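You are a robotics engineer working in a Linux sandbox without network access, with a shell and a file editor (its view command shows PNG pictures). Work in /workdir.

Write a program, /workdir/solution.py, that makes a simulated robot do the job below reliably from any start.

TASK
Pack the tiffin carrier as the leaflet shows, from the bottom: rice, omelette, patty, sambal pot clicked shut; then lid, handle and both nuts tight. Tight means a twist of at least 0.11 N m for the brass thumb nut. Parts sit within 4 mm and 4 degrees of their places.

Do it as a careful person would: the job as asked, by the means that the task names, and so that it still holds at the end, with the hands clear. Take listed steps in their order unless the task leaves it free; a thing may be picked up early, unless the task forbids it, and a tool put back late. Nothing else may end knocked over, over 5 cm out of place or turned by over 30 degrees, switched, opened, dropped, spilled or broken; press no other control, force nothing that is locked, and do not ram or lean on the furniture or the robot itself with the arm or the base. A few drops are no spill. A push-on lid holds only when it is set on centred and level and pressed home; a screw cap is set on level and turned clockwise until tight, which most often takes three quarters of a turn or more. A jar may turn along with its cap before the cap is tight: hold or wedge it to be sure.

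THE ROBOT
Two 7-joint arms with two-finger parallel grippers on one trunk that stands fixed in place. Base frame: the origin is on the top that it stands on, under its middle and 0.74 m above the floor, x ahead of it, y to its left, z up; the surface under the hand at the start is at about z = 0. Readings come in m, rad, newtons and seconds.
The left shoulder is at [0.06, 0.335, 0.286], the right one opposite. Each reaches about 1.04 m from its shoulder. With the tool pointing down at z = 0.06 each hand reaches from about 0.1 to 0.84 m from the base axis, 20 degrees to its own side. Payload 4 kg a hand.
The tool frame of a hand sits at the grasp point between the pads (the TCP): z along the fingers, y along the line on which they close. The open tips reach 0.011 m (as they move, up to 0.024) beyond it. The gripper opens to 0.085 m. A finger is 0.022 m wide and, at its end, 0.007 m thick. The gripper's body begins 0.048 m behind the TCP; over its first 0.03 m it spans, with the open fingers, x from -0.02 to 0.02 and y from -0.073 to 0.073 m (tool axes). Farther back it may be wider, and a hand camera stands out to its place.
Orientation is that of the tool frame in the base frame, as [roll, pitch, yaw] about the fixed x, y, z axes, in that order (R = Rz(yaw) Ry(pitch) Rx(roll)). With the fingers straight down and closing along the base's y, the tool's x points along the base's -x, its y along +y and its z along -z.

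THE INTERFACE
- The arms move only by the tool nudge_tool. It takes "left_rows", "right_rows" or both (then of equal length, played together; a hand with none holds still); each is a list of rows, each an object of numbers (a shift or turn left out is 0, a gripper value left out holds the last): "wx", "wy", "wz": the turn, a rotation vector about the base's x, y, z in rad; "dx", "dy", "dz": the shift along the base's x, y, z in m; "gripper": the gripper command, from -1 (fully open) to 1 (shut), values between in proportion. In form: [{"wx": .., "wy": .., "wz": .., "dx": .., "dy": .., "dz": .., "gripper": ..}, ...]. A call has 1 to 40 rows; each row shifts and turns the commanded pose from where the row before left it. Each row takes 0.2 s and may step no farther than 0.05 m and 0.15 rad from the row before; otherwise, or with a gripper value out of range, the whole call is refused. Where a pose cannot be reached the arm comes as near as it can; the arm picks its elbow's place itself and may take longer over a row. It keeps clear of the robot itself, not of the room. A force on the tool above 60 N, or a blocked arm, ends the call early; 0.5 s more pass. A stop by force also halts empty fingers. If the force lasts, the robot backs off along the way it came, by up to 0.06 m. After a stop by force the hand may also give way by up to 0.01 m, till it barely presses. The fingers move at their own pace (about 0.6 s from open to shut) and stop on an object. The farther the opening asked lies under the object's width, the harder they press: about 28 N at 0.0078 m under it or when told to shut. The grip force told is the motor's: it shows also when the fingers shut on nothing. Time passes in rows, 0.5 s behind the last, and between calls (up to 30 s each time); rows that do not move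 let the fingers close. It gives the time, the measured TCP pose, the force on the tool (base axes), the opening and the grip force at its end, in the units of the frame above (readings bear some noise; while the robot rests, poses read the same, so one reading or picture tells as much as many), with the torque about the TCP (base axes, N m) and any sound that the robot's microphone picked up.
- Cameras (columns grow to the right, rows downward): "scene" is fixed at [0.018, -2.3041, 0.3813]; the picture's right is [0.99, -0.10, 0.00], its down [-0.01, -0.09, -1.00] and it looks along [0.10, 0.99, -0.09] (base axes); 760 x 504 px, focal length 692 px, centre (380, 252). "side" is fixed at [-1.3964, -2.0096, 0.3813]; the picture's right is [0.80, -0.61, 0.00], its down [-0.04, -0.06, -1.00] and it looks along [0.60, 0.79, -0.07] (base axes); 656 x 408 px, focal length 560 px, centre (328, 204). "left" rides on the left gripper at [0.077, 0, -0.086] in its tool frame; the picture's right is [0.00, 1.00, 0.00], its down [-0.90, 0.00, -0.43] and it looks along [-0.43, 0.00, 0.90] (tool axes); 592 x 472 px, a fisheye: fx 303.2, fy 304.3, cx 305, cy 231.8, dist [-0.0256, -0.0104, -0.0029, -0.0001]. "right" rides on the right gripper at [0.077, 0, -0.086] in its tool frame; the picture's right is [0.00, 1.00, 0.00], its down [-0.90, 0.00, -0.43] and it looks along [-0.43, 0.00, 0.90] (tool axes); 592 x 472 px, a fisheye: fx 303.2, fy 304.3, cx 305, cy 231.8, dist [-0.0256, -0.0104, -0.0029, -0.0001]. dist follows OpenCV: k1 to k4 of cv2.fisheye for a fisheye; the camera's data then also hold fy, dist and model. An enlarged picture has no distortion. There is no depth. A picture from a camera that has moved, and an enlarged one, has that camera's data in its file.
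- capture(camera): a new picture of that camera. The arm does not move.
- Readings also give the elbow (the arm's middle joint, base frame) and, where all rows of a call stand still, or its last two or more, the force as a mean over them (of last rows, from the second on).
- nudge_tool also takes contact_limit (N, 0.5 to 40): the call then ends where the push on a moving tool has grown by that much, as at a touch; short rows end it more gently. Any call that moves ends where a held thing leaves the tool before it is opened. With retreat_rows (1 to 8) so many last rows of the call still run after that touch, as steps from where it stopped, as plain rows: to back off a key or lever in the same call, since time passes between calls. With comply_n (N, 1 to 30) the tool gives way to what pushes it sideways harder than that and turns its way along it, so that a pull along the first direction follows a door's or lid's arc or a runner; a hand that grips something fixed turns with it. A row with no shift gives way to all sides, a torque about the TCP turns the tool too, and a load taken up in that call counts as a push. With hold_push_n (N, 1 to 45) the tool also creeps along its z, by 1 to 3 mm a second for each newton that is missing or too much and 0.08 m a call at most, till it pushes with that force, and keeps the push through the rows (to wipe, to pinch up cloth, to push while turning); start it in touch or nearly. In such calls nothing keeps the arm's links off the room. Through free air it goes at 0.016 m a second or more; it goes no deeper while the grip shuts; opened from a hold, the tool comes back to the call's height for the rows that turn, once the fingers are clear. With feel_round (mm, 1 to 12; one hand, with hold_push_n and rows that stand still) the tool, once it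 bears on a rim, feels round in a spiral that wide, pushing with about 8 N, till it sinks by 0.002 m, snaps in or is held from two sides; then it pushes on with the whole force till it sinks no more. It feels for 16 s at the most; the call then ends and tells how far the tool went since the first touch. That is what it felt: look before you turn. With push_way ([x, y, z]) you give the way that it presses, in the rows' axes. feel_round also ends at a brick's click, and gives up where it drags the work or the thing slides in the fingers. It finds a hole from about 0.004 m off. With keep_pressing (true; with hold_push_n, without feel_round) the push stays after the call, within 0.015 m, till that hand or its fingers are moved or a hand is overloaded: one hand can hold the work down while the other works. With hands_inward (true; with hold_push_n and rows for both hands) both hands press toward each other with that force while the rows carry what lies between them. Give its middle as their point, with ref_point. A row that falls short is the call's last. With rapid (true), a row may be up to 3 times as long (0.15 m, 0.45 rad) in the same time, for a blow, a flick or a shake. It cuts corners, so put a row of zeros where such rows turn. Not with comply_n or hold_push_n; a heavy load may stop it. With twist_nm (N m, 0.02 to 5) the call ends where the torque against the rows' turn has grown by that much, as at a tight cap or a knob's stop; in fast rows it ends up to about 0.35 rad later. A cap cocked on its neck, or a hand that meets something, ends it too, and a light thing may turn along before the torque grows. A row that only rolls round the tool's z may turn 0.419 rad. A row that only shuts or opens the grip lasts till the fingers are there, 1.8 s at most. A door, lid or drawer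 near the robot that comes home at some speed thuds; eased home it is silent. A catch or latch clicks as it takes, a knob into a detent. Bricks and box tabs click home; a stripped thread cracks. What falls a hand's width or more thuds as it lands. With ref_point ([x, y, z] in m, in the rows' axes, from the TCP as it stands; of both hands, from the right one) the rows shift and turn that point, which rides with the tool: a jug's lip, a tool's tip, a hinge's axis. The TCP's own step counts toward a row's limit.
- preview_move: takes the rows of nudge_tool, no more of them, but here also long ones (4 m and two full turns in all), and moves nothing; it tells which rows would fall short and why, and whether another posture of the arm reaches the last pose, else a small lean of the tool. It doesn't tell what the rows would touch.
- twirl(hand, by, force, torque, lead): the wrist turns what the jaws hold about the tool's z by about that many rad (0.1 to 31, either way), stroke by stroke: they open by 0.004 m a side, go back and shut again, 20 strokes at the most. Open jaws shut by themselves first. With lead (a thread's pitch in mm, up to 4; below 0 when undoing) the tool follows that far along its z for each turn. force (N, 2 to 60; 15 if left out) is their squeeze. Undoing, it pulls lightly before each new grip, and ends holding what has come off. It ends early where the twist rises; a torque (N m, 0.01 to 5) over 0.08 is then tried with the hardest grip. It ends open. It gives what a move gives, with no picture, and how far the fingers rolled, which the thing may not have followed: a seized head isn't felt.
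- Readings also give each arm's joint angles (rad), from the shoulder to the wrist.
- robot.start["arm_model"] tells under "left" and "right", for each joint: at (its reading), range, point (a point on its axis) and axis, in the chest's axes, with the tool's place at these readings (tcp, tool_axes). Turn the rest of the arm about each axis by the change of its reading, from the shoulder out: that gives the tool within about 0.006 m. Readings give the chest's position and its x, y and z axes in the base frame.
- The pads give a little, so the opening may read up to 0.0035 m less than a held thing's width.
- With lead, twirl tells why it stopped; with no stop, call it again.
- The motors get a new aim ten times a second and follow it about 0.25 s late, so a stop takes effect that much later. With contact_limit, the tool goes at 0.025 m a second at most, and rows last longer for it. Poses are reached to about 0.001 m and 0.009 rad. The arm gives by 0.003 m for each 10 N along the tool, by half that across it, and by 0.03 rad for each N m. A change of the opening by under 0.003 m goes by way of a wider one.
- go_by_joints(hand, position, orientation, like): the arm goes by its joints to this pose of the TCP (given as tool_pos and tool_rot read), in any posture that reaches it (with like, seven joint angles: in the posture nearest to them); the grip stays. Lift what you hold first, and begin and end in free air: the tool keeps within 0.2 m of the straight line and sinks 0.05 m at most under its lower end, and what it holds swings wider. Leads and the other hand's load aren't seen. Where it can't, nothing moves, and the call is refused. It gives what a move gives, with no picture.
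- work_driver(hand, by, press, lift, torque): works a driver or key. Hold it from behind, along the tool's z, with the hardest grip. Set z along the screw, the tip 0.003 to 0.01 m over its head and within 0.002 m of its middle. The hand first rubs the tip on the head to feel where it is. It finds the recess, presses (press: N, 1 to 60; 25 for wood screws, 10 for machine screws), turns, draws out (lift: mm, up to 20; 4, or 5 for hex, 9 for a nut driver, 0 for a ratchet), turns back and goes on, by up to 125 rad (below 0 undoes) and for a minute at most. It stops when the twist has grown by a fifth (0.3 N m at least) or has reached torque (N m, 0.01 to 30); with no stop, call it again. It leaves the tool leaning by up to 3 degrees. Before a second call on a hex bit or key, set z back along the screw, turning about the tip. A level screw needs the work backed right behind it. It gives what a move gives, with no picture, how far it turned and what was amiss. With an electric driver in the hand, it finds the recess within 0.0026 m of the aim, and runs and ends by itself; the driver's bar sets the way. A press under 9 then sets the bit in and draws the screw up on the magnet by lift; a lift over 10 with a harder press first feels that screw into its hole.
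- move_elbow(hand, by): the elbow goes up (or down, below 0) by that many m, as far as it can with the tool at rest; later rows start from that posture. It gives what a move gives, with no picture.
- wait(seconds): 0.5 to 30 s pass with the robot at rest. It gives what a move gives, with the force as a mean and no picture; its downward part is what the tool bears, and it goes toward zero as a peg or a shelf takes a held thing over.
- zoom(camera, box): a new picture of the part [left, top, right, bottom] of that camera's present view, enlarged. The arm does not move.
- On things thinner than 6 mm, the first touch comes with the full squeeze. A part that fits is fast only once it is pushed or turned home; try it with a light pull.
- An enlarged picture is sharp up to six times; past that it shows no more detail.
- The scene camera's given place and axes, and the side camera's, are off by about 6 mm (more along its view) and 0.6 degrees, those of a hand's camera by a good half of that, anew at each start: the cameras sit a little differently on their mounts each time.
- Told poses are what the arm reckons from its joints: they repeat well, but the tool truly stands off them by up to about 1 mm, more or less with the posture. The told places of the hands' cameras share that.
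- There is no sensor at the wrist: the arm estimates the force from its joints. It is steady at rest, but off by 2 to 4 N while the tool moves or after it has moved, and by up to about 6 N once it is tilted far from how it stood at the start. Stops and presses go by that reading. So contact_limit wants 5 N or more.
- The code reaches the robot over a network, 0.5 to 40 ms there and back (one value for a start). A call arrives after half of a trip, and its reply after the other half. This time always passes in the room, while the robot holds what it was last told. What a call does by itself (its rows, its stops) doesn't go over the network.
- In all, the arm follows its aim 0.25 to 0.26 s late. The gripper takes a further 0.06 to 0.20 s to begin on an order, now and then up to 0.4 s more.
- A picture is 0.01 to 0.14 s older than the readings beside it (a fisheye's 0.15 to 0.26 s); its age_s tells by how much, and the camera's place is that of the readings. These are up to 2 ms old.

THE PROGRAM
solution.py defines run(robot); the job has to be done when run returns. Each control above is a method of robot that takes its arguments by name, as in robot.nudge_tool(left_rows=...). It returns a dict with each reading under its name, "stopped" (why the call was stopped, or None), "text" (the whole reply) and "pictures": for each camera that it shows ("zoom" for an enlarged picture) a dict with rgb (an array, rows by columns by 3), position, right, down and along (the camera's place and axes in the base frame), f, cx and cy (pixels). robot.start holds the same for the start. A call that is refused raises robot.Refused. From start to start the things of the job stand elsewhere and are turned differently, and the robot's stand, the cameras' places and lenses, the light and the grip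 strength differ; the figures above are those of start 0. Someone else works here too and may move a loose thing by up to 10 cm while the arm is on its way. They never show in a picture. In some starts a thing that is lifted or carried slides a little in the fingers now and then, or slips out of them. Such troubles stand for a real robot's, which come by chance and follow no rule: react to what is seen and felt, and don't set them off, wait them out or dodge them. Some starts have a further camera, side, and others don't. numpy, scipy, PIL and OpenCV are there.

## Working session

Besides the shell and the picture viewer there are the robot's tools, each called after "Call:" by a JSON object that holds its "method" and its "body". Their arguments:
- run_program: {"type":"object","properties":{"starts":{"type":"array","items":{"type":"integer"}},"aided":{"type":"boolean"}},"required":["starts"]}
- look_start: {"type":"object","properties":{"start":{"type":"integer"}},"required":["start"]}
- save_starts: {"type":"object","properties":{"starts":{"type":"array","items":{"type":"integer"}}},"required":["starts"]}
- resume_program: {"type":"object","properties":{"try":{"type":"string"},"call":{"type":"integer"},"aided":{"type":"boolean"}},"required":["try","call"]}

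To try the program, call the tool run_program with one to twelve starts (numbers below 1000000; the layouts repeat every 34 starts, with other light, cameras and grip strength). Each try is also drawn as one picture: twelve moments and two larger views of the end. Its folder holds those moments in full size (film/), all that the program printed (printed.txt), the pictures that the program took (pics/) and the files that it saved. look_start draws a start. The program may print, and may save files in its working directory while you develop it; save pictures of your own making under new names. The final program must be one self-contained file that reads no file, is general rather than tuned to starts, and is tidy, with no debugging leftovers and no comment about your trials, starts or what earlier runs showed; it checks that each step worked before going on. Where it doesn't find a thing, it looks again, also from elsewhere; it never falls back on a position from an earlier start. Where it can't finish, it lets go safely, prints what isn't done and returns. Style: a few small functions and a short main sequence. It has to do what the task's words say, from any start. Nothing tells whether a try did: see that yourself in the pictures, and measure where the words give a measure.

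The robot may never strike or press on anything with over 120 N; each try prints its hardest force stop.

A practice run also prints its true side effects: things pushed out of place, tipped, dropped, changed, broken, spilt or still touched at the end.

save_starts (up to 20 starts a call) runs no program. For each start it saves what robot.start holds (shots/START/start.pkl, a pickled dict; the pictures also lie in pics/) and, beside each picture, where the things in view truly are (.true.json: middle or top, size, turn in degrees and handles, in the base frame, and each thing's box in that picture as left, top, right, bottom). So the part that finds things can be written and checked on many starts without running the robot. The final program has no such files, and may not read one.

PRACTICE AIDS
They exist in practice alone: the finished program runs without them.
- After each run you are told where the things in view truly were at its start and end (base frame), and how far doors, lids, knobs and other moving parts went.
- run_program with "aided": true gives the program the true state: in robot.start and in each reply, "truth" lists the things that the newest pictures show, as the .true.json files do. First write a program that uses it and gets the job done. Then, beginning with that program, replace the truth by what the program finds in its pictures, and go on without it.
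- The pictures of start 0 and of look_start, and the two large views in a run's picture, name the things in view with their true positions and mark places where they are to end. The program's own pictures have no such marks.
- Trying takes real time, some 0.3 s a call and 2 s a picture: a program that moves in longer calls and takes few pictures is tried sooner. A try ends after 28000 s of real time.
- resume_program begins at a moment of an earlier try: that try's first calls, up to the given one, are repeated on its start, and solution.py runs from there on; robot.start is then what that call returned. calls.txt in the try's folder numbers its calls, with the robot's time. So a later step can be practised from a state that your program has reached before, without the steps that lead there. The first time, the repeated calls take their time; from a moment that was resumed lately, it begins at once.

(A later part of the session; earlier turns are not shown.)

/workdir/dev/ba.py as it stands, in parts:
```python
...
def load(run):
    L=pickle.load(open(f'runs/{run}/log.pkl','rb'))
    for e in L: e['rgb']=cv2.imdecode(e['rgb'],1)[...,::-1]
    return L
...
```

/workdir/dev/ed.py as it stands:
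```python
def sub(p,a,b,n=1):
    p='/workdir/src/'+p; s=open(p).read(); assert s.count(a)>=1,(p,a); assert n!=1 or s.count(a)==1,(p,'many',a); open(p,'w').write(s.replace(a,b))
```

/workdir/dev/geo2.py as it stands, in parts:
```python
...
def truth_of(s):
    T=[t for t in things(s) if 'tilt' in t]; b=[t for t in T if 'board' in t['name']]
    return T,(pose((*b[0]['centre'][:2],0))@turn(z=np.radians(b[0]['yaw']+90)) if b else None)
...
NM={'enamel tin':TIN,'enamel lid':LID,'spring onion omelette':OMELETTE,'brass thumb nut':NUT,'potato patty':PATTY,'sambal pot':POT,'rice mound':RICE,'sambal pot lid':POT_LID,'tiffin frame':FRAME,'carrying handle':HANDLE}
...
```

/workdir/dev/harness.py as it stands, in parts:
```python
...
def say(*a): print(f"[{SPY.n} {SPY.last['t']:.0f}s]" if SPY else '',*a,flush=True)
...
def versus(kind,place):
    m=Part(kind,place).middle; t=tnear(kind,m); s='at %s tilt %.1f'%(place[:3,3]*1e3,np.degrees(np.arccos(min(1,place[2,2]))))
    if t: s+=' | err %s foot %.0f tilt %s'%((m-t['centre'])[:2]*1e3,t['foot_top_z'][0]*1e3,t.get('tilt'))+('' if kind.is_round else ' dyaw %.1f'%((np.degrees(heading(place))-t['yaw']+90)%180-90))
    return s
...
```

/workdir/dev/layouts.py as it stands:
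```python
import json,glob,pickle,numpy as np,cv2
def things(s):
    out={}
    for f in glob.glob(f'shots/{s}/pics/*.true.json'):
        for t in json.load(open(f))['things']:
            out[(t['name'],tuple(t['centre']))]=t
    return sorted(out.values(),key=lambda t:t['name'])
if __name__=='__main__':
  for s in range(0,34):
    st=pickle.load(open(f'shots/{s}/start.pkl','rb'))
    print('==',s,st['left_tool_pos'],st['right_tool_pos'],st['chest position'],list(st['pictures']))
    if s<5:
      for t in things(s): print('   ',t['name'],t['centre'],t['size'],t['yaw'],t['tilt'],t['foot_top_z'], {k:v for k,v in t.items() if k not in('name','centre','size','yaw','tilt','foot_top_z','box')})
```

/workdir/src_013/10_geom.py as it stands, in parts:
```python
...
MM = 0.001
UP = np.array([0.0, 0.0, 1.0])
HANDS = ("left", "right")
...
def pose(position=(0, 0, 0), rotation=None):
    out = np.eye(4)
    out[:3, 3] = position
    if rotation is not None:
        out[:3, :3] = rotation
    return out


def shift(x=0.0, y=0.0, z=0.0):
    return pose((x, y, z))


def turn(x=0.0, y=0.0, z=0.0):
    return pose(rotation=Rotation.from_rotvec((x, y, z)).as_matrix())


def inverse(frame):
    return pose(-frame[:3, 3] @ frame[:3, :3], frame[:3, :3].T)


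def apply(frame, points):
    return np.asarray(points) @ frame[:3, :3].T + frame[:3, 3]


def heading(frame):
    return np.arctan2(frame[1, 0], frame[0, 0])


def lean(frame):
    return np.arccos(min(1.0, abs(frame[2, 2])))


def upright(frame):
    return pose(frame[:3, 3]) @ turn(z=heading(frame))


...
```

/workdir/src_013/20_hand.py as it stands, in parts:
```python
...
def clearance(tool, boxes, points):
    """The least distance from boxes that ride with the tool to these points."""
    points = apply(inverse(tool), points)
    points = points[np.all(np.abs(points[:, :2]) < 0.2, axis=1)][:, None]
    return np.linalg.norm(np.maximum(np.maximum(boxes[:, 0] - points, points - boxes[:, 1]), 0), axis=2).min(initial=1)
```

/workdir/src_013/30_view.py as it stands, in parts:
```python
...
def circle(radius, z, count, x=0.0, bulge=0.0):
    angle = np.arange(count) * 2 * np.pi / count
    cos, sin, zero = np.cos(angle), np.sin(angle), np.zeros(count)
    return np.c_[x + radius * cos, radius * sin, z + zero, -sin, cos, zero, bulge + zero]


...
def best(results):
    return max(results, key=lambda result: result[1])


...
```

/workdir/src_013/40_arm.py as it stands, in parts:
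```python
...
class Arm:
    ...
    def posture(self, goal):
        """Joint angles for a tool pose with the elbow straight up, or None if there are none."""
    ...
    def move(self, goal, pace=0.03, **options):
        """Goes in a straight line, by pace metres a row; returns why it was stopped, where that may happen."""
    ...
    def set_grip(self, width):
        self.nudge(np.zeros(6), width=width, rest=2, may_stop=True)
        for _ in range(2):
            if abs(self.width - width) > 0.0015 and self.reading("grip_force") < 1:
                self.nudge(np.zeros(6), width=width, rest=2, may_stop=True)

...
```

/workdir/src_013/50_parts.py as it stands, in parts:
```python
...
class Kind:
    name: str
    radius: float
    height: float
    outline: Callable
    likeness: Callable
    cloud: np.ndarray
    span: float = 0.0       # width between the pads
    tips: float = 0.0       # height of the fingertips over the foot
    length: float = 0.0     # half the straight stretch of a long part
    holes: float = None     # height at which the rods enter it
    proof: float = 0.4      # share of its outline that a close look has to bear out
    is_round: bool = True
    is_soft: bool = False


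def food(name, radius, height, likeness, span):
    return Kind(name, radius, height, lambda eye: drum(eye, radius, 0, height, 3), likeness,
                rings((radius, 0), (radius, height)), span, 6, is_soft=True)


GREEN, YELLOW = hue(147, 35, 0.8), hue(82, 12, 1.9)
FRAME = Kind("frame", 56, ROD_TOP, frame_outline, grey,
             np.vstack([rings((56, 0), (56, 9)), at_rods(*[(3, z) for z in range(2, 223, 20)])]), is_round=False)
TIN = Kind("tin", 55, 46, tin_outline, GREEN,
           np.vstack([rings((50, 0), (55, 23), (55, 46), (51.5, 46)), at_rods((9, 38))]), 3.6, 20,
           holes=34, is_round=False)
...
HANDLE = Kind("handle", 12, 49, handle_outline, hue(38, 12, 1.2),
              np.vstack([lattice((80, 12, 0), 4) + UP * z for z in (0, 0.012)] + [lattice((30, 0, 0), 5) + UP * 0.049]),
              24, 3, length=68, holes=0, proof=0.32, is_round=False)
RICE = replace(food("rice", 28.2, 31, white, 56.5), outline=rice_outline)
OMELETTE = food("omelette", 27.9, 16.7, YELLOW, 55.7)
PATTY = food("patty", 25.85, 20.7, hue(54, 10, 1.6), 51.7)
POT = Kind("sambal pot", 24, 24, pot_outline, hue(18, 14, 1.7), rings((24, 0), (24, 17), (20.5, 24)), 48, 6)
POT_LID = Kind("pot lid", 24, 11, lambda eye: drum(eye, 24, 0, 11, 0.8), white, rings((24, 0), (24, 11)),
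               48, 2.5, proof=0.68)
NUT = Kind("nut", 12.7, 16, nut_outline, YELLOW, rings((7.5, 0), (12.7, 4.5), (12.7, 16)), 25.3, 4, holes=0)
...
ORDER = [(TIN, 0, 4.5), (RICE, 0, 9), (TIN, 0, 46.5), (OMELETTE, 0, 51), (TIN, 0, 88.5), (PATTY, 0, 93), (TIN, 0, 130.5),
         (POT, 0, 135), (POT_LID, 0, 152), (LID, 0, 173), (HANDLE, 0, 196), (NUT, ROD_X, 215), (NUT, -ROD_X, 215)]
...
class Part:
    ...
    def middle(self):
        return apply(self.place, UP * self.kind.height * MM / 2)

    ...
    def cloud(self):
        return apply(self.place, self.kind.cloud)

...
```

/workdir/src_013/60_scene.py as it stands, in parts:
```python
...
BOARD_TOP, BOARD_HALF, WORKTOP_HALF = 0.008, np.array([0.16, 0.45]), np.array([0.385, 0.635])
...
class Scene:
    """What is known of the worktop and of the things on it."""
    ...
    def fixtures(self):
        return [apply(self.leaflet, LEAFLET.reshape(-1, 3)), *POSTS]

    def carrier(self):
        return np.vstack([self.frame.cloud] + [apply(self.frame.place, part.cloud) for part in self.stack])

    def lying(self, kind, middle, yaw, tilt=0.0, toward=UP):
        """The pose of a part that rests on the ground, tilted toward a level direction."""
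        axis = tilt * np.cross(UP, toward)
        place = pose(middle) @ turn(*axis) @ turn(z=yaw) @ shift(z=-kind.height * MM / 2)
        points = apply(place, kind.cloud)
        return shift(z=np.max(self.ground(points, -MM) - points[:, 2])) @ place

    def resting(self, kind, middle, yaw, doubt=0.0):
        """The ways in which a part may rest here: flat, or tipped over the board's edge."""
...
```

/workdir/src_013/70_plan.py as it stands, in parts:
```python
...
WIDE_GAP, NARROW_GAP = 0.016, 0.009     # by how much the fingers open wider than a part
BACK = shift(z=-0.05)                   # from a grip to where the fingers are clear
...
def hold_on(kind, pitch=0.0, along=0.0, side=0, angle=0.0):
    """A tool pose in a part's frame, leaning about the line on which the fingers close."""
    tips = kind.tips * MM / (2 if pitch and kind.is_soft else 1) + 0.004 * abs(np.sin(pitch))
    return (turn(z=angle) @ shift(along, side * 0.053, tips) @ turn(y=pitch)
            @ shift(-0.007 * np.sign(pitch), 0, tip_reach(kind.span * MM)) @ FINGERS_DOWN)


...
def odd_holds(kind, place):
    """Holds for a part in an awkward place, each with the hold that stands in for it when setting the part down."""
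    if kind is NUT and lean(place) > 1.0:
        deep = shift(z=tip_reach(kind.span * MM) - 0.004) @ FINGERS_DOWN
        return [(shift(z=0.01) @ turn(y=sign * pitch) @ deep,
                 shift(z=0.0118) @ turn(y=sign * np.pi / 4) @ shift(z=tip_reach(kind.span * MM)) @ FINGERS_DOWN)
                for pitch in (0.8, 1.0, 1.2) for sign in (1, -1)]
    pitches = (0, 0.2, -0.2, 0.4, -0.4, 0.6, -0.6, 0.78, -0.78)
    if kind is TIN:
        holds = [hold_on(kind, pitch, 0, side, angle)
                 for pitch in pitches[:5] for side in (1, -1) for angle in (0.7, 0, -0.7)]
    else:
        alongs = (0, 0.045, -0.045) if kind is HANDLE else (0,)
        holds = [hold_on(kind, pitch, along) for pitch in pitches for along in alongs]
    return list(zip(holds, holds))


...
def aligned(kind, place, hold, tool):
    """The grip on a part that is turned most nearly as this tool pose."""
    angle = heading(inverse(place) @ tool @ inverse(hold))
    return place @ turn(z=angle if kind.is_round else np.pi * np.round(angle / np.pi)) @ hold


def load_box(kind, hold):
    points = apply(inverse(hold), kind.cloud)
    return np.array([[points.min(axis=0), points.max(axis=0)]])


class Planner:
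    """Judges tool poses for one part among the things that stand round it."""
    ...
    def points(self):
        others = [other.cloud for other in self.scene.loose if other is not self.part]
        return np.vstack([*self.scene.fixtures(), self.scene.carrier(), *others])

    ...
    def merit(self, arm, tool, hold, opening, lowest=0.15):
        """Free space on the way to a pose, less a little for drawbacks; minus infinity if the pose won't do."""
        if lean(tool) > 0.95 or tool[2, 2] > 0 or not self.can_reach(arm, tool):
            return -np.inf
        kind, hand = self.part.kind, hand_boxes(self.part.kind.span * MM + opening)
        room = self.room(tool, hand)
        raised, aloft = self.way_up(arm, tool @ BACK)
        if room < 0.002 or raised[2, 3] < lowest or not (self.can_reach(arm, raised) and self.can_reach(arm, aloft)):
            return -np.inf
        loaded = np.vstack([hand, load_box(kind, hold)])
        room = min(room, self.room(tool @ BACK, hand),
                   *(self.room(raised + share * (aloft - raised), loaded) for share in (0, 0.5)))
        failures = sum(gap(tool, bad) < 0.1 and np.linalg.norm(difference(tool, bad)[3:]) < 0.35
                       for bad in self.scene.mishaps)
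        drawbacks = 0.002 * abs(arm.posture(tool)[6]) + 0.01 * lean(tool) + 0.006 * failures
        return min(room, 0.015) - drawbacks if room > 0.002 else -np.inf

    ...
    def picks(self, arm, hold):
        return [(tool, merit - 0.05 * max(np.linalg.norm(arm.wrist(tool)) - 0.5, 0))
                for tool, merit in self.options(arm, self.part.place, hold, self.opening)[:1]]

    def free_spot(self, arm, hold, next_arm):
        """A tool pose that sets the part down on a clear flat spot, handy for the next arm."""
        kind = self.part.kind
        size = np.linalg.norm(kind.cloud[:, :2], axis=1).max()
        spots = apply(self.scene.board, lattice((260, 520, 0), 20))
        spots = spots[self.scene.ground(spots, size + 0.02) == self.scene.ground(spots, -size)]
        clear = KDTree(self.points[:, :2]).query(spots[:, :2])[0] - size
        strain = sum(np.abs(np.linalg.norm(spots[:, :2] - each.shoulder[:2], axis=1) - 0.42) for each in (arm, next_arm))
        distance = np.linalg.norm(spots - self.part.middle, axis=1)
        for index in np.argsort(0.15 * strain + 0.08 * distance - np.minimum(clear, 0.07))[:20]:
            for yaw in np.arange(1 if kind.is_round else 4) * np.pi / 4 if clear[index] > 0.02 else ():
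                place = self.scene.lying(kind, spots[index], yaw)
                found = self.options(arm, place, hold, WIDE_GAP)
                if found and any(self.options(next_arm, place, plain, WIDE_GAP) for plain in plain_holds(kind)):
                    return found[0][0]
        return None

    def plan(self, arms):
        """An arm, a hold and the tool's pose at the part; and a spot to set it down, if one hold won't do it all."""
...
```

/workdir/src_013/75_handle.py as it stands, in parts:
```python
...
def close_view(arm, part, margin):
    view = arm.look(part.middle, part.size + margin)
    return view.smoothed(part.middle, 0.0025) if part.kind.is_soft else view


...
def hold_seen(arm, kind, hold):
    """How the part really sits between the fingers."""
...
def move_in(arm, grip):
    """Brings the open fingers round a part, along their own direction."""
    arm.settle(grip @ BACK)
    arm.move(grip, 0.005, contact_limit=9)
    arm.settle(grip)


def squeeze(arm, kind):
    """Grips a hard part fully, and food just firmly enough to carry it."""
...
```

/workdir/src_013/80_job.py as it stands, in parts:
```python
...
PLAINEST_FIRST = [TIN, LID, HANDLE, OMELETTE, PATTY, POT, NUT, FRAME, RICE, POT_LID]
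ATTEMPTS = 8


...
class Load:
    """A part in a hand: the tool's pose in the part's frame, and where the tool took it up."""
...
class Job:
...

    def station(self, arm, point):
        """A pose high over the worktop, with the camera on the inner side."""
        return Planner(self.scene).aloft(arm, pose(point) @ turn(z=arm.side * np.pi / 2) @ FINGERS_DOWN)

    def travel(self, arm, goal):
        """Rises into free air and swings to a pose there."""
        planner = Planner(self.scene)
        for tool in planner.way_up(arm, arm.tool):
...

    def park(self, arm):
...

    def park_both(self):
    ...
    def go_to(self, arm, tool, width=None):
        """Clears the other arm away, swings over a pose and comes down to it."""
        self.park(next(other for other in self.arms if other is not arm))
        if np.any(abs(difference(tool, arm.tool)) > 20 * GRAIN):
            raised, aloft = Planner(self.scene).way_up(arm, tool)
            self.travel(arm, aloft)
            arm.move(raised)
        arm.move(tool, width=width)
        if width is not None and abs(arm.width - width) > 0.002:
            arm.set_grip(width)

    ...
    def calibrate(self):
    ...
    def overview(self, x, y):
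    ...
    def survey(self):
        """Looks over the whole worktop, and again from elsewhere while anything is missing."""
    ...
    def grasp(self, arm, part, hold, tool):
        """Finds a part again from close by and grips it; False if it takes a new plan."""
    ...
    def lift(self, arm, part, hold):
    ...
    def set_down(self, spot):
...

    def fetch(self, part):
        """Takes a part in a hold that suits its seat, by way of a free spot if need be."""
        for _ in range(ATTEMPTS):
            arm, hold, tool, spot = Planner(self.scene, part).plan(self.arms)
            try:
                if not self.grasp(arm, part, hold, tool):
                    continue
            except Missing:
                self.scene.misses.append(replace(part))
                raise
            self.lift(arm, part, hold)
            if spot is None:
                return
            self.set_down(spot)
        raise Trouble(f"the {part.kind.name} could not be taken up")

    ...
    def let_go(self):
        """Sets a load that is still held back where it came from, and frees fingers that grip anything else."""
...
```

```bash
cd /workdir; cat dev/geo2.py dev/show.py dev/drops.py; cat runs/013_start59/out.txt | cut -c1-220 | tail -60
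```

```text
import sys,glob,pickle,json; sys.path.insert(0,'dev')
exec(''.join(open(f).read() for f in sorted(glob.glob('src/*.py'))))
np.set_printoptions(precision=2,suppress=True,linewidth=200)
def tpose(t): return pose(np.array(t['centre'])-[0,0,t['size'][2]/2])@turn(z=np.radians(t['yaw']))
def loadviews(run):
    out=[]
    for tag,t,p,cam,tool,w,hand,mount in pickle.load(open(f'runs/{run}/views.pkl','rb')):
        p=dict(p,rgb=cv2.imdecode(p['rgb'],1)[...,::-1].copy()); v=View(p,cam,tool,hand_boxes(w)[:10] if np.isscalar(w) else w); v.tag,v.t,v.hand,v.mount=tag,t,hand,mount; out.append(v)
    return out
def draw(view,outline,place,im=None,col=(255,0,255),sc=1,r=1):
    if im is None: im=cv2.resize(view.picture['rgb'][...,::-1],None,fx=sc,fy=sc,interpolation=cv2.INTER_CUBIC)
    e=outline(apply(inverse(place),view.eye)/MM); P=apply(place,e[:,:3]*MM); al=e[:,3:6]@place[:3,:3].T
    P=P+e[:,6:]*MM*unit(np.cross(P-view.eye,al)); ok=view.shows(P)
    for (u,v),o in zip((to_pixels(view.picture,view.camera,P)*sc-.5).clip(-9999,9999),ok):
        if o: cv2.circle(im,(int(u*16),int(v*16)),int(16*r),col,-1,cv2.LINE_AA,4)
    return im
def mont(ims,cols,out='dev/a.png',sc=1):
    ims=[cv2.resize(i,None,fx=sc,fy=sc,interpolation=cv2.INTER_AREA) if sc!=1 else i for i in ims]
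    H=max(i.shape[0] for i in ims);W=max(i.shape[1] for i in ims); M=np.zeros((-(-len(ims)//cols)*H,cols*W,3),np.uint8)
    for k,im in enumerate(ims): M[k//cols*H:k//cols*H+im.shape[0],k%cols*W:k%cols*W+im.shape[1]]=im
    cv2.imwrite(out,M)
bgr=lambda v:v.picture['rgb'][...,::-1].copy()
from scipy.optimize import least_squares
def shape_fit(groups,make,p0,sig,reaches=(4,3,2,1.2,.8,.5,.4,.3),wob=.3):
    """groups: list of (views, pose); make(p)->outline.  joint fit of the shape, poses and a small per-view shift"""
    keys=list(p0); x=np.array([p0[k] for k in keys],float); x0=x.copy(); S=np.array([sig.get(k,2) for k in keys])
    poses=[g[1].copy() for g in groups]; eyes={}
    for gi,(vs,_) in enumerate(groups):
        for v in vs: eyes.setdefault((gi,tuple(v.eye.round(4))),len(eyes))
    W=np.zeros((len(eyes),3)); n=len(x)+4*len(groups)+3*len(eyes)
    for reach in reaches:
        J=[];R=[];Wt=[]
        for gi,(vs,_) in enumerate(groups):
            for v in vs:
                ei=eyes[gi,tuple(v.eye.round(4))]; pl=shift(*W[ei]*MM)@poses[gi]; eye=apply(inverse(pl),v.eye)/MM
                def pts(x):
                    e=make(dict(zip(keys,x)))(eye); P=apply(pl,e[:,:3]*MM); return P+e[:,6:]*MM*unit(np.cross(P-v.eye,e[:,3:6]@pl[:3,:3].T))
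                P=pts(x); ok=v.shows(P); f=edge_offsets(v,make(dict(zip(keys,x))),pl,reach*MM)
                if not len(f): continue
                j=np.zeros((len(f),n))
                for k in range(len(x)):
                    for d in(1e-4,-1e-4):
                        y=x.copy(); y[k]+=d; Q=pts(y)
                        if Q.shape==P.shape: j[:,k]=np.sum((Q-P)[ok]*f[:,3:6],1)/d/MM; break
                o=len(x)+4*gi; j[:,o:o+3]=f[:,3:6]; j[:,o+3]=np.cross(f[:,:3]-pl[:3,3],f[:,3:6])[:,2]/.06
                o=len(x)+4*len(groups)+3*ei; j[:,o:o+3]=f[:,3:6]
                J.append(j);R.append(f[:,6]/MM);Wt.append(f[:,7])
        J=np.vstack(J);R=np.concatenate(R);Wt=np.concatenate(Wt); st=np.zeros(n)
        pri=np.r_[S,np.tile([5,5,1e-3,5],len(groups)),np.full(3*len(eyes),wob)]; pv=np.r_[x0-x,np.zeros(4*len(groups)),-W.ravel()]
        for sp in np.array([1,.7,.5,.35,.25])*reach:
            w=Wt/(1+((R-J@st)/sp)**2)**2/reach**2
            st=np.linalg.solve(J.T*w@J+np.diag(pri**-2.),J.T*w@R+pv/pri**2)
        x+=st[:len(x)]
        for gi in range(len(groups)):
            d=st[len(x)+4*gi:][:4]; poses[gi]=shift(*d[:3]*MM)@poses[gi]@turn(z=d[3]/60)
        W+=st[len(x)+4*len(groups):].reshape(-1,3)
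    res=R-J@st; print({k:round(float(a),2) for k,a in zip(keys,x)},'inl',np.mean(abs(res)<.2).round(2),'wob',W.std(0))
    for g,p in zip(groups,poses): print('  pose err',difference(p,g[1])[:3]*1e3,np.degrees(difference(p,g[1])[5]).round(2))
    return dict(zip(keys,x)),poses,lambda gi,v:shift(*W[eyes[gi,tuple(v.eye.round(4))]]*MM)@poses[gi]
def footpose(t):
    p=tpose(t); p[2,3]=t['foot_top_z'][0]; return p
ALL=lambda:[loadviews('006_start8'),loadviews('006_start13')]
def groups_of(runs,tag): return [([v for v in V if v.tag==tag],footpose([v for v in V if v.tag==tag][0].t)) for V in runs if any(v.tag==tag for v in V)]
from layouts import things
def startviews(s):
    st=pickle.load(open(f'shots/{s}/start.pkl','rb')); out=[]
    for h in HANDS:
        p=st['pictures'][h]; out.append(View(p,camera_pose(p),pose(st[h+'_tool_pos'],Rotation.from_euler('xyz',st[h+'_tool_rot']).as_matrix()),hand_boxes(st[h+'_width'])[:10]))
    return out
def truth_of(s):
    T=[t for t in things(s) if 'tilt' in t]; b=[t for t in T if 'board' in t['name']]
    return T,(pose((*b[0]['centre'][:2],0))@turn(z=np.radians(b[0]['yaw']+90)) if b else None)
SURV=[0,2,9,11,15,17,18,21,26,30,33]
def loadspy(run):
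    L=pickle.load(open(f'runs/{run}/spy.pkl','rb'))
    for n,k,e in L:
        for p in e.get('pictures',{}).values(): p['rgb']=cv2.imdecode(p['rgb'],1)[...,::-1].copy()
    return L
class Replay:
    Refused=RuntimeError
    def __init__(s,L): s.L=L; s.start=L[0][2]; s.i=0
    def __getattr__(s,name):
        def g(**k):
            s.i+=1; assert s.L[s.i][0]==name,(s.i,name,s.L[s.i][0]); return s.L[s.i][2]
        return g
NM={'enamel tin':TIN,'enamel lid':LID,'spring onion omelette':OMELETTE,'brass thumb nut':NUT,'potato patty':PATTY,'sambal pot':POT,'rice mound':RICE,'sambal pot lid':POT_LID,'tiffin frame':FRAME,'carrying handle':HANDLE}
def runviews(run,ns=None):
    out={}
    for n,t,p,cam,tool,w,hand,mount in pickle.load(open(f'runs/{run}/views.pkl','rb')):
        if ns is None or n in ns:
            p=dict(p,rgb=cv2.imdecode(p['rgb'],1)[...,::-1].copy()); v=View(p,cam,tool,w); v.n,v.t,v.hand,v.mount=n,t,hand,mount; out[n]=v
    return out
def notes(run): return {n:(g,r,s) for n,g,r,s in pickle.load(open(f'runs/{run}/notes.pkl','rb'))}
exec(open('dev/geo2.py').read())
ims=[]
for spec in sys.argv[2:]:
    run,kind,ns=spec.split(':'); ns=list(map(int,ns.split(','))); V=runviews(run,ns); N=notes(run)
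    for n in ns:
        v=V[n]; im=draw(v,globals()[kind].outline,N[n][1],r=1.5) if kind and n in N else bgr(v); cv2.putText(im,f'{run[4:]} {n}'+(' %.2f'%N[n][2] if n in N else ''),(5,22),0,.7,(0,255,255),2); ims.append(im)
mont(ims,int(sys.argv[1]),sc=min(1,1500/int(sys.argv[1])/600))
import sys,glob,pickle,re,numpy as np
for r in sorted(sum([glob.glob(f'runs/{a}*') for a in sys.argv[1:]],[])):
    try: L=pickle.load(open(r+'/spy.pkl','rb')); T=open(r+'/out.txt').read().split('\n')
    except Exception: continue
    kind=None; sq=None
    for l in T:
        m=re.match(r'\[(\d+) (\d+)s\]\s+(.*)',l)
        if not m: continue
        if m[3].startswith('PACK'): kind=m[3][5:]
        if m[3].startswith('squeeze'): sq=int(m[2])
        if 'thud' in m[3]:
            n=int(m[1]); e=L[n][2]; h='left' if 'left hand' in m[3] else 'right'
            tl={}
            for _,_,f in L[n+1:n+45]:
                for t in f.get('truth') or []:
                    if t.get('tilt',0)>30 and 'leaflet' not in t['name']: tl[t['name']]=t['tilt']
            print(r[5:],n,kind,L[n][0],'t+%d'%(int(m[2])-(sq or 0)),'at',np.round(e[h+'_tool_pos'],2),tl)
[21 35s] survey 13 board [335.76 214.86   0.09] frame [299.9  167.05   6.95]
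[21 35s] PACK tin
[21 35s]  plan tin left lean 18 relay
[28 77s]   locate tin 0.65 at [182.01 490.56   7.73] tilt 0.4 moved 4.0
[35 86s]   squeeze w 4.4 g 27.7
[37 88s]  set down [ 38.46 773.01  46.82]
[45 106s]   lower -0.3 F [1.2, -0.1, -0.8] off [ 0.64 -0.21] stop
[47 109s]  plan tin left lean 0 
[53 125s]   MISSING locate 0.25 [ 82.2  739.21   0.06]
Trouble: the tin is not where it was
[84 181s] survey 13 board [336.55 215.45  -0.09] frame [300.  166.8   6.7]
[84 181s] PACK tin
Trouble: there is no way to take hold of the tin
[118 256s] survey 13 board [336.91 214.81  -0.12] frame [300.27 166.37   6.66]
[118 256s] PACK tin
Trouble: there is no way to take hold of the tin
[151 335s] survey 13 board [336.99 214.86  -0.11] frame [300.06 166.98   6.68]
[151 335s] PACK tin
Trouble: there is no way to take hold of the tin
[184 415s] survey 13 board [336.99 215.21  -0.1 ] frame [299.9  166.58   6.54]
[184 415s] PACK tin
Trouble: there is no way to take hold of the tin
[217 501s] survey 13 board [336.65 214.36  -0.13] frame [300.03 166.74   6.79]
[217 501s] PACK tin
Trouble: there is no way to take hold of the tin
[251 586s] survey 13 board [336.67 214.41  -0.09] frame [300.16 166.84   6.74]
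[251 586s] PACK tin
Trouble: there is no way to take hold of the tin
[284 677s] survey 13 board [336.99 215.07  -0.14] frame [300.03 166.89   6.6 ]
[284 677s] PACK tin
[284 677s]  plan tin left lean 0 relay
[292 723s]   locate tin 0.80 at [127.53 785.43  -0.58] tilt 0.3 moved 2.9
Trouble: there is no way to take hold of the tin
Not done: tin, rice, tin, omelette, tin, patty, tin, sambal pot, pot lid, lid, handle, nut, nut
```

```bash
cd /workdir; cat > dev/mc.py <<'E'
exec(open('dev/geo2.py').read())
import time,warnings; warnings.simplefilter('ignore')
class R: pass
def scene_of(s):
    T,B=truth_of(s)
    if B is None: return None,None
    rb=R(); rb.start=pickle.load(open(f'shots/{s}/start.pkl','rb')); arms=[Arm(rb,h) for h in HANDS]; sc=Scene(B)
    for t in T:
        if 'leaflet' in t['name']: sc.leaflet=pose((*t['centre'][:2],0))@turn(z=np.radians(t['yaw']+90))
        elif t['name'] in NM:
            k=NM[t['name']]; P=sc.resting(k,np.array(t['centre']),np.radians(t['yaw']))[0]
            if abs(np.degrees(lean(P))-t['tilt'])>5:
                l=apply(inverse(B),t['centre'])[:2]; by=abs(l)-BOARD_HALF; o=B[:3,:2]@(np.sign(l)*(by==by.max())); P=sc.lying(k,np.array(t['centre']),np.radians(t['yaw']),np.radians(t['tilt']),o)
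            if k is FRAME: sc.frame=Part(k,P)
            else: sc.loose.append(Part(k,P))
    return sc,arms
def free(sc,p,m=0.004):
    pl=Planner(sc,p); c=p.cloud; loc=np.abs(apply(inverse(sc.board),c)[:,:2])
    if (loc>WORKTOP_HALF-.01).any(): return False
    from matplotlib.path import Path
    if cdist(c[:,:2],pl.points[pl.points[:,2]<.06][:,:2]).min()<m: return False
    for o in sc.loose+[sc.frame]:
        if o is not p and o.kind is not HANDLE and cdist(c[:,:2],o.middle[None,:2]).min()<o.kind.radius*MM+m: return False
        if o is not p and p.kind is not HANDLE and cdist(o.cloud[:,:2],p.middle[None,:2]).min()<p.kind.radius*MM+m: return False
    return True
def drawscene(sc,extra=()):
    im=np.full((500,1000,3),255,np.uint8); px=lambda p:(int(500-p[1]*500),int(430-p[0]*500))
    for half in(BOARD_HALF,WORKTOP_HALF):
        cv2.polylines(im,[np.array([px(apply(sc.board,(a*half[0],b*half[1],0))) for a,b in((1,1),(1,-1),(-1,-1),(-1,1))])],True,(150,150,150))
    for c in sc.fixtures()+[sc.carrier()]+[p.cloud for p in sc.loose]:
        for p in c: cv2.circle(im,px(p),1,(90,90,90),-1)
    for p,col in extra: cv2.circle(im,px(p),4,col,-1)
    return im
E
cat > dev/t_59.py <<'E'
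exec(open('dev/mc.py').read())
sc,arms=scene_of(25)
p=min([p for p in sc.loose if p.kind is TIN],key=lambda p:np.linalg.norm(p.middle[:2]-(.18,.49)))
print(p.place[:3,3]); 
pl=Planner(sc,p); r=pl.plan(arms); print(r[3][:3,3] if r[3] is not None else None)
im=drawscene(sc)
for yaw in range(0,180,20):
    p.place=sc.lying(TIN,np.array([.127,.786,0]),np.radians(yaw)); pl=Planner(sc,p)
    n=[sum(len(pl.picks(a,h)) for h,_ in odd_holds(TIN,p.place)) for a in arms]
    try: pl.plan(arms); ok=1
    except Trouble: ok=0
    print(yaw,n,ok)
cv2.imwrite('dev/a.png',im)
E
sed -i '/matplotlib/d' dev/mc.py; python dev/t_59.py
```

```text
[0.18 0.49 0.01]
[0.11 0.69 0.05]
0 [0, 0] 0
20 [0, 0] 0
40 [0, 0] 0
60 [0, 0] 0
80 [0, 0] 0
100 [0, 0] 0
120 [0, 0] 0
140 [0, 0] 0
160 [0, 0] 0
```

View /workdir/dev/a.png

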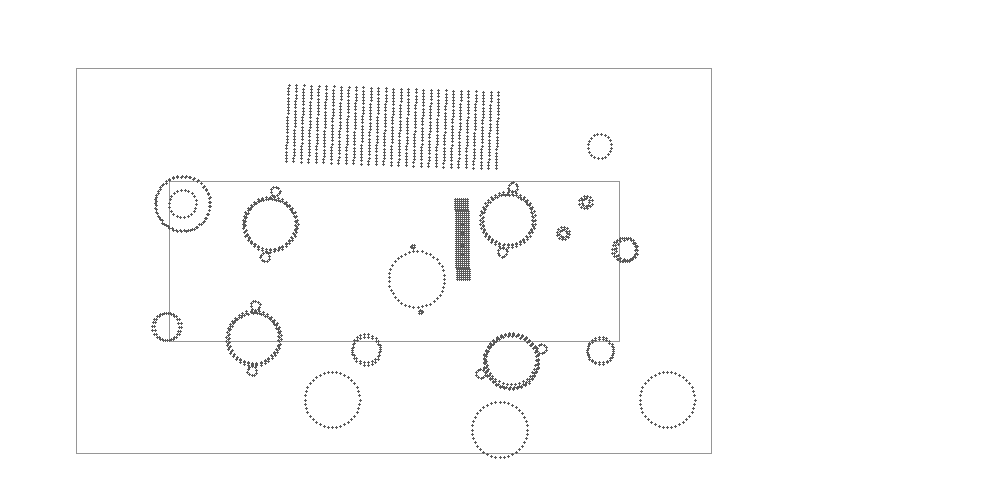

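```bash
cd /workdir; cat > dev/t_mc.py <<'E'
exec(open('dev/mc.py').read())
rng=np.random.default_rng(int(sys.argv[1])); N=int(sys.argv[2]); mode=sys.argv[3]; res=[]
def chain(sc,p,arms):
    k=p.kind
    for i in range(4):
        arm,hold,tool,spot=Planner(sc,p).plan(arms)
        if spot is None: return i
        P=spot@inverse(hold); p.place=sc.resting(k,apply(P,UP*.005),heading(P))[0]
        if rng.random()<.5:
            for _ in range(20):
                old=p.place; a=rng.uniform(0,7); p.place=sc.resting(k,p.middle+rng.uniform(.06,.1)*np.array([np.cos(a),np.sin(a),0]),heading(old))[0]
                if free(sc,p): break
                p.place=old
    return 4
while len(res)<N:
    s=rng.integers(34); sc,arms=scene_of(s)
    if sc is None: continue
    stage=rng.integers(13); ok=True
    for k,x,z in ORDER[:stage+1]:
        c=[p for p in sc.loose if p.kind is k]
        if not c: ok=False; break
        p=min(c,key=lambda p:(apply(inverse(sc.board),p.middle)[1]<0,p.middle[0]))
        if len(sc.stack)==stage: break
        sc.loose.remove(p); sc.stack.append(Part(k,shift(x*MM,0,z*MM)))
    if not ok: continue
    m0=p.middle.copy(); h0=heading(p.place)
    for _ in range(50):
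        a=rng.uniform(0,7); d=np.array([np.cos(a),np.sin(a),0])
        if mode=='move': p.place=sc.resting(k,m0+rng.uniform(.05,.1)*d,h0)[0]
        else:
            u=rng.random(); p.place=sc.resting(k,m0*u+(1-u)*sc.frame.middle+rng.uniform(0,.12)*d,rng.uniform(0,7))[0]
        if free(sc,p): break
    else: continue
    m1=p.middle.copy(); y1=heading(p.place); t0=time.time()
    try: r=chain(sc,p,arms)
    except Trouble: r=-1
    res.append(r)
    if r<0 or r>1: print(s,stage,k.name,r,'from',m0[:2],'at',m1[:2],'now',p.middle[:2],'yaw %.0f'%np.degrees(heading(p.place)),'board',sc.board[:2,3],'frame',sc.frame.middle[:2],'%.0fs'%(time.time()-t0),flush=True)
print(mode,{v:res.count(v) for v in set(res)})
E
(timeout 550 python dev/t_mc.py 1 400 move > /tmp/mc1.txt 2>&1 &  timeout 550 python dev/t_mc.py 2 400 drop > /tmp/mc2.txt 2>&1; wait); cat /tmp/mc1.txt /tmp/mc2.txt
```

```text
6 5 patty -1 from [ 0.16 -0.41] at [ 0.08 -0.35] now [ 0.08 -0.35] yaw -108 board [0.34 0.01] frame [0.31 0.03] 1s
18 1 rice -1 from [0.05 0.22] at [0.06 0.32] now [0.06 0.32] yaw 127 board [ 0.29 -0.14] frame [ 0.22 -0.15] 0s
18 10 handle -1 from [ 0.4  -0.14] at [ 0.46 -0.07] now [ 0.46 -0.07] yaw -90 board [ 0.29 -0.14] frame [ 0.22 -0.15] 0s
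19 4 tin -1 from [ 0.13 -0.18] at [ 0.06 -0.22] now [ 0.06 -0.22] yaw -154 board [0.34 0.01] frame [0.28 0.01] 0s
31 10 handle -1 from [0.49 0.17] at [0.5  0.09] now [0.5  0.09] yaw 91 board [0.34 0.1 ] frame [0.37 0.12] 0s
13 10 handle -1 from [0.45 0.01] at [0.51 0.05] now [0.51 0.05] yaw -90 board [0.34 0.01] frame [0.28 0.07] 0s
7 5 patty 3 from [ 0.01 -0.22] at [-0.02 -0.26] now [0.08 0.08] yaw -100 board [ 0.29 -0.05] frame [ 0.16 -0.06] 7s
15 11 nut -1 from [ 0.23 -0.31] at [ 0.13 -0.32] now [ 0.13 -0.32] yaw -66 board [ 0.34 -0.19] frame [ 0.32 -0.19] 1s
move {0: 302, 1: 90, 3: 1, -1: 7}
31 10 handle -1 from [0.49 0.17] at [0.31 0.09] now [0.31 0.09] yaw 112 board [0.34 0.1 ] frame [0.37 0.12] 0s
0 3 omelette -1 from [0.31 0.6 ] at [0.2  0.26] now [0.2  0.26] yaw -89 board [0.34 0.21] frame [0.27 0.2 ] 1s
22 10 handle -1 from [0.16 0.23] at [0.12 0.26] now [0.12 0.26] yaw 28 board [0.34 0.21] frame [0.34 0.24] 0s
18 11 nut 2 from [ 0.18 -0.63] at [ 0.18 -0.36] now [ 0.43 -0.52] yaw -120 board [ 0.29 -0.14] frame [ 0.22 -0.15] 5s
0 0 tin -1 from [0.22 0.39] at [0.16 0.42] now [0.16 0.42] yaw 80 board [0.34 0.21] frame [0.27 0.2 ] 0s
7 0 tin 2 from [0.16 0.16] at [0.12 0.07] now [0.03 0.16] yaw -135 board [ 0.29 -0.05] frame [ 0.16 -0.06] 2s
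drop {0: 330, 1: 64, 2: 2, -1: 4}
```

```bash
cd /workdir; python dev/drops.py 00 01; cat runs/013_start41/out.txt | cut -c1-200 | sed -n 14,50p; ls runs/013_start41; cat runs/013_start41/printed.txt | cut -c1-300 | head -20
```

```text
009_start13 210 omelette go_by_joints t+7 at [0.47 0.25 0.33] {}
009_start13 392 tin nudge_tool t+4 at [ 0.47 -0.2   0.33] {}
009_start9 82 rice go_by_joints t+6 at [0.28 0.4  0.34] {'brass thumb nut': 90}
010_start30 597 nut nudge_tool t+4 at [ 0.47 -0.59  0.28] {'brass thumb nut': 68}
010_start31 177 rice go_by_joints t+213 at [0.37 0.56 0.39] {}
010_start4 112 rice nudge_tool t+11 at [ 0.34 -0.62  0.38] {}
010_start4 175 rice nudge_tool t+24 at [0.25 0.04 0.16] {}
010_start5 88 rice go_by_joints t+9 at [0.34 0.01 0.33] {}
010_start6 577 nut nudge_tool t+3 at [ 0.34 -0.62  0.38] {}
010_start9 650 handle nudge_tool t+50 at [ 0.34 -0.62  0.38] {'brass thumb nut': 90}
010_start9 747 handle nudge_tool t+67 at [ 0.34 -0.62  0.38] {'brass thumb nut': 90}
010_start9 757 handle go_by_joints t+8 at [0.49 0.34 0.33] {}
012_start10 49 tin nudge_tool t+31 at [ 0.3  -0.02  0.28] {}
012_start13 299 patty nudge_tool t+3 at [ 0.17 -0.52  0.17] {}
012_start13 336 patty go_by_joints t+7 at [ 0.39 -0.59  0.33] {}
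012_start28 466 pot lid go_by_joints t+8 at [ 0.38 -0.1   0.33] {}
012_start31 352 omelette go_by_joints t+5 at [0.42 0.46 0.33] {}
012_start5 111 rice go_by_joints t+6 at [0.43 0.39 0.33] {}
012_start5 165 rice nudge_tool t+18 at [0.34 0.03 0.26] {}
013_start41 89 rice go_by_joints t+6 at [0.35 0.17 0.33] {}
[64 116s]  seated [   0.06   -1.39    4.59   -0.05   -1.09 -179.17]
[64 116s] PACK rice
[64 116s]  plan rice left lean 0 
[73 138s]   locate rice 0.74 at [334.33 210.36   8.  ] tilt 0.0 moved 0.3
[85 154s]   squeeze w 54.8 g 3.9
[89 160s]   ! go_by_joints thud stopped (left hand): the held thing left the tool; the commanded pose is now the measured one
Trouble: stopped (left hand): the held thing left the tool; the commanded pose is now the measured one
[97 169s]   MISSING locate 0.38 [153.36 -84.28  16.9 ]
[97 169s]  on carrier? False 0.38
[115 196s] survey 12 board [286.55 -47.95  -0.68] frame [162.04 -60.74  53.7 ]
[115 196s] PACK rice
[115 196s]  plan rice left lean 0 
[121 228s]   MISSING locate 0.13 [353.9  219.02   8.02]
Trouble: the rice is not where it was
[129 238s]   MISSING locate 0.39 [178.61 -81.85  16.9 ]
[129 238s]  on carrier? False 0.39
[163 299s] survey 12 board [286.32 -48.02  -0.61] frame [162.04 -60.74  53.7 ]
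[163 299s] PACK rice
[163 299s]  plan rice left lean 0 
[169 330s]   locate rice 0.43 at [352.54 224.96   7.98] tilt 0.1 moved 10.8
[174 337s]   squeeze w 57.0 g 3.5
[181 348s]   hold 0.47 [-3.32 -0.17  1.4   0.    0.   -0.  ] at [164.58 -64.5  305.42] tilt 0.4 g 2.3
[184 350s]   locate tin 0.78 at [161.8  -60.68  13.  ] tilt 0.1 moved 1.6
[187 352s]   hold 0.48 [ 0.06 -0.1  -0.16  0.    0.   -0.  ] at [164.35 -64.71 254.56] tilt 0.4 g 2.7
[192 364s]   hold 0.52 [ 0.18 -0.15 -0.11 -0.11 -0.   -0.  ] at [161.71 -60.58  28.95] tilt 0.5 g 2.8
[194 367s]   lower 3.4 F [1.3, -0.8, 3.5] off [-0.4   0.51] 
[198 371s]   locate rice 0.46 at [158.23 -57.23  16.87] tilt 0.6 moved 4.4
[198 371s]  plan rice left lean 1 
[201 374s]   locate rice 0.47 at [158.15 -57.39  16.86] tilt 0.6 moved 0.2
[206 382s]   squeeze w 55.9 g 4.4
[213 388s]   hold 0.57 [-4.96  0.03  6.76  0.    0.    0.  ] at [163.56 -65.32 310.5 ] tilt 0.6 g 4.3
[216 390s]   locate tin 0.77 at [161.71 -60.42  12.78] tilt 0.2 moved 0.3
[219 393s]   hold 0.62 [ 0.21  0.06 -0.37  0.    0.    0.  ] at [164.02 -65.26 254.63] tilt 0.6 g 4.6
[224 405s]   hold 0.62 [ 0.34 -0.09 -0.32  0.    0.   -0.  ] at [161.39 -60.01  28.06] tilt 0.5 g 4.1
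[228 410s]   lower 4.2 F [-0.6, -0.3, 5.5] off [ 0.16 -0.52] 
[232 414s]   locate rice 0.45 at [157.51 -57.65  16.9 ] tilt 0.6 moved 5.5
[232 414s]  plan rice left lean 1 
calls.txt
film
film.png
notes.pkl
out.txt
pics
printed.txt
solution.py
spy.pkl
views.pkl
real 1720 s, robot 841 s, calls 471, cpu 146, seated 1 ['stopped (left hand): the held thing left the tool; ', 'the rice is not where it was', 'the rice does not come to its seat', 'there is no way to take hold of the rice']
```

```bash
cd /workdir; cat > dev/t_meet.py <<'E'
exec(open('dev/mc.py').read())
sc,arms=scene_of(0)
print(arms[0].limits.T, arms[1].limits.T,sep='\n')
for a in arms:
  for x in(.38,.44):
    for k in range(4):
        t=shift(x,0,.38)@turn(x=a.side*np.pi/2)@turn(z=k*np.pi/2); print(a.hand,x,k,'cam',t[:3,0],'z',t[:3,2],a.posture(t))
E
python dev/t_meet.py; sed -n 1,60p dev/fake.py | head -80
```

```text
[[-2.97 -2.12 -2.97  0.11 -2.97 -1.96 -2.97]
 [ 2.97  2.12  2.97  2.45  2.97  1.96  2.97]]
[[-2.97 -2.12 -2.97  0.11 -2.97 -1.96 -2.97]
 [ 2.97  2.12  2.97  2.45  2.97  1.96  2.97]]
left 0.38 0 cam [1. 0. 0.] z [ 0. -1.  0.] [ 0.08  0.46  0.    2.24 -1.64  1.54  1.13]
left 0.38 1 cam [0. 0. 1.] z [ 0. -1.  0.] [ 0.08  0.46  0.    2.24 -1.64  1.54  2.7 ]
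left 0.38 2 cam [-1.  0.  0.] z [ 0. -1.  0.] [ 0.08  0.46  0.    2.24 -1.64  1.54 -2.01]
left 0.38 3 cam [-0. -0. -1.] z [ 0. -1.  0.] [ 0.08  0.46  0.    2.24 -1.64  1.54 -0.44]
left 0.44 0 cam [1. 0. 0.] z [ 0. -1.  0.] [ 0.07  0.54  0.    2.05 -1.63  1.54  1.02]
left 0.44 1 cam [0. 0. 1.] z [ 0. -1.  0.] [ 0.07  0.54  0.    2.05 -1.63  1.54  2.59]
left 0.44 2 cam [-1.  0.  0.] z [ 0. -1.  0.] [ 0.07  0.54  0.    2.05 -1.63  1.54 -2.12]
left 0.44 3 cam [-0. -0. -1.] z [ 0. -1.  0.] [ 0.07  0.54  0.    2.05 -1.63  1.54 -0.55]
right 0.38 0 cam [1. 0. 0.] z [0. 1. 0.] [ 0.07  0.45  0.    2.25 -1.64  1.54  1.13]
right 0.38 1 cam [ 0.  0. -1.] z [0. 1. 0.] [ 0.07  0.45  0.    2.25 -1.64  1.54 -0.44]
right 0.38 2 cam [-1.  0. -0.] z [0. 1. 0.] [ 0.07  0.45  0.    2.25 -1.64  1.54 -2.01]
right 0.38 3 cam [-0. -0.  1.] z [0. 1. 0.] [ 0.07  0.45  0.    2.25 -1.64  1.54  2.7 ]
right 0.44 0 cam [1. 0. 0.] z [0. 1. 0.] [ 0.06  0.53  0.    2.06 -1.62  1.54  1.03]
right 0.44 1 cam [ 0.  0. -1.] z [0. 1. 0.] [ 0.06  0.53  0.    2.06 -1.62  1.54 -0.55]
right 0.44 2 cam [-1.  0. -0.] z [0. 1. 0.] [ 0.06  0.53  0.    2.06 -1.62  1.54 -2.12]
right 0.44 3 cam [-0. -0.  1.] z [0. 1. 0.] [ 0.06  0.53  0.    2.06 -1.62  1.54  2.6 ]
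"""kinematic fake robot with perfect perception: smoke test of the control flow"""
import sys,pickle; sys.path.insert(0,'dev')
exec(open('dev/geo2.py').read())
N={'enamel tin':TIN,'enamel lid':LID,'spring onion omelette':OMELETTE,'brass thumb nut':NUT,'potato patty':PATTY,'sambal pot':POT,'rice mound':RICE,'sambal pot lid':POT_LID,'tiffin frame':FRAME,'carrying handle':HANDLE}
class Fake:
    Refused=RuntimeError
    def __init__(s,n):
        s.start=pickle.load(open(f'shots/{n}/start.pkl','rb')); s.r={k:v for k,v in s.start.items() if k!='pictures'}; s.r['stopped']=None; s.calls=0; s.span=0
    def tool(s,h): return pose(s.r[h+'_tool_pos'],Rotation.from_euler('xyz',s.r[h+'_tool_rot']).as_matrix())
    def put(s,h,T): s.r[h+'_tool_pos']=T[:3,3].tolist(); s.r[h+'_tool_rot']=Rotation.from_matrix(T[:3,:3]).as_euler('xyz').tolist()
    def out(s,**k): s.calls+=1; return dict(s.r,**k)
    def nudge_tool(s,left_rows=None,right_rows=None,**k):
        h='left' if left_rows else 'right'; T=s.tool(h); rows=left_rows or right_rows; assert len(rows)<=40
        for r in rows:
            d=np.array([r.get(a,0) for a in('dx','dy','dz','wx','wy','wz')]); assert np.linalg.norm(d[:3])<=.05 and np.linalg.norm(d[3:])<=.15,d
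            T=pose(T[:3,3]+d[:3],(turn(*d[3:])@T)[:3,:3])
            if 'gripper' in r: w=(1-r['gripper'])/2*OPEN; s.r[h+'_width']=max(w,s.span); s.r[h+'_grip_force']=min(28,max(0,(s.span-w)*2000))
        s.put(h,T); return s.out(**({'heard':'snap'} if 'hold_push_n' in k else {}))
    def go_by_joints(s,hand,position,orientation,like): s.r[hand+'_tool_pos']=position; s.r[hand+'_tool_rot']=orientation; s.r[hand+'_joint angles']=like; return s.out()
    def wait(s,seconds): return s.out()
    def twirl(s,hand,**k): s.put(hand,shift(z=-.006)@s.tool(hand)); return s.out(stopped='the twist at the wrist rose to the torque asked for',text='tight')
    def capture(s,camera): return {'pictures':{camera:s.start['pictures'][camera]}}
    def zoom(s,camera,box): return {'pictures':{'zoom':s.start['pictures'][camera]}}
for n in map(int,sys.argv[1:]):
    rb=Fake(n); T,B=truth_of(n)
    Arm.calibrate=lambda s:None; find_board=lambda v:B
    def find(s,kinds,views):
        return [Part(N[t['name']],s.resting(N[t['name']],np.array(t['centre']),np.radians(t['yaw']))[0]) for t in T if t['name'] in N]
    Scene.find=find; fit=lambda v,o,g,*a:(g,1); search=lambda v,o,g,*a,**k:(g[2 if len(g) in (5,10,15,20) else 0],1)
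    find_leaflet=lambda v,b:[pose((*t['centre'][:2],0))@turn(z=np.radians(t['yaw']+90)) for t in T if 'leaflet' in t['name']][0]
    _sq=globals().setdefault('_sq0',squeeze)
    def squeeze(arm,kind): rb.span=kind.span*MM; _sq(arm,kind); rb.span=0
    _lo=globals().setdefault('_lo0',lower)
    def lower(arm,kind,goal): _lo(arm,kind,goal); arm.move(goal); return 0
    Scene.find_carrier=lambda s,v:s.frame.place
    import time; t0=time.time(); run(rb); print(n,rb.calls,round(time.time()-t0))
```

```bash
cd /workdir; cat > /tmp/e.py <<'E'
exec(open('dev/ed.py').read())
sub('10_geom.py','''def upright(frame):''','''def is_upside_down(frame):
    return frame[2, 2] < -0.7


def upright(frame):''')
sub('50_parts.py','''    is_soft: bool = False

''','''    is_soft: bool = False

    @property
    def flip(self):
        """Turns a pose of the part upside down where it stands."""
        return shift(z=self.height * MM) @ turn(x=np.pi)

''')
sub('70_plan.py','''        loaded = np.vstack([hand, load_box(kind, hold)])
        room = min(room, self.room(tool @ BACK, hand),
                   *(self.room(raised + share * (aloft - raised), loaded) for share in (0, 0.5)))
''','''        room = min(room, self.room(tool @ BACK, hand))
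        for spot in (raised, (raised + aloft) / 2):
            room = min(room, self.room(spot, hand), clearance(spot, load_box(kind, hold), self.points))
''')
sub('70_plan.py','''        clear = KDTree(self.points[:, :2]).query(spots[:, :2])[0] - size
''','''        to_edges = np.min(WORKTOP_HALF - abs(apply(inverse(self.scene.board), spots)[:, :2]), axis=1)
        clear = np.minimum(KDTree(self.points[:, :2]).query(spots[:, :2])[0], to_edges - 0.05) - size
''')
sub('70_plan.py','''for angle in (0.7, 0, -0.7)]''','''for angle in (1.1, 0.55, 0, -0.55, -1.1)]''')
sub('80_job.py','''    def station(self, arm, point):''','''    def other(self, arm):
        return self.arms[arm is self.arms[0]]

    def station(self, arm, point):''')
sub('80_job.py','''self.park(next(other for other in self.arms if other is not arm))''','''self.park(self.other(arm))''')
sub('80_job.py','''    def fetch(self, part):''','''    def hand_over(self, hold, spot):
        """Turns the held part over: the other hand takes it from the far side, with its fingers crosswise."""
        load, kind = self.load, self.load.part.kind
        giver, taker = load.arm, self.other(load.arm)
        self.travel(giver, MEETING @ turn(x=giver.side * np.pi / 2))
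        place = giver.tool @ inverse(hold_seen(giver, kind, load.hold))
        grip = aligned(kind, place, hold, turn(x=taker.side * np.pi / 2) @ turn(z=-taker.side * np.pi / 2))
        self.travel(taker, grip @ BACK @ BACK @ BACK)
        taker.set_grip(kind.span * MM + WIDE_GAP)
        taker.move(grip @ BACK)
        move_in(taker, grip)
        squeeze(taker, kind)
        self.load = Load(taker, load.part, hold, spot)
        giver.set_grip(kind.span * MM + WIDE_GAP)
        for arm in (giver, taker):
            arm.move(arm.tool @ BACK @ BACK, 0.015)
        self.load.hold = hold_seen(taker, kind, hold)

    def fetch(self, part):''')
sub('80_job.py','''ATTEMPTS = 8
''','''MEETING = shift(0.42, 0, 0.4)
ATTEMPTS = 8
''')
E
python /tmp/e.py; cat > dev/ex11.py <<'E'

def main(robot):
    job=Job(robot); job.calibrate(); job.survey(); sc=job.scene
    for kind in (RICE,POT_LID,NUT,POT,OMELETTE,PATTY):
      try:
        part=[p for p in sc.loose if p.kind is kind][0]; say('FLIP',kind.name); hold=hold_on(kind)
        for i in range(3):
            pl=Planner(sc,part)
            (arm,tool),_=best([((a,t),m) for a in job.arms for t,m in pl.picks(a,hold)])
            if job.grasp(arm,part,hold,tool): break
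        job.lift(arm,part,hold); other=job.other(arm)
        spot=Planner(sc,part).free_spot(other,hold,other)
        job.hand_over(kind.flip@hold,spot); say('handed')
        job.set_down(spot); part.place=part.place@kind.flip
        for ang in (0,.8,-.8):
            other.move(spot@turn(z=ang)@BACK,width=kind.span*MM+WIDE_GAP); close_view(other,part,.009); say('flipped view',kind.name,versus(kind,part.place))
      except Trouble as e:
        say('Trouble:',e)
        try: job.let_go(); job.park_both()
        except Trouble as e: say('Trouble2:',e)
    job.park_both(); say('overview'); job.overview(.02,0); job.overview(-.06,.06); job.park_both()
E
dev/build.sh dev/ex11.py
```

```text
1623 solution.py
```

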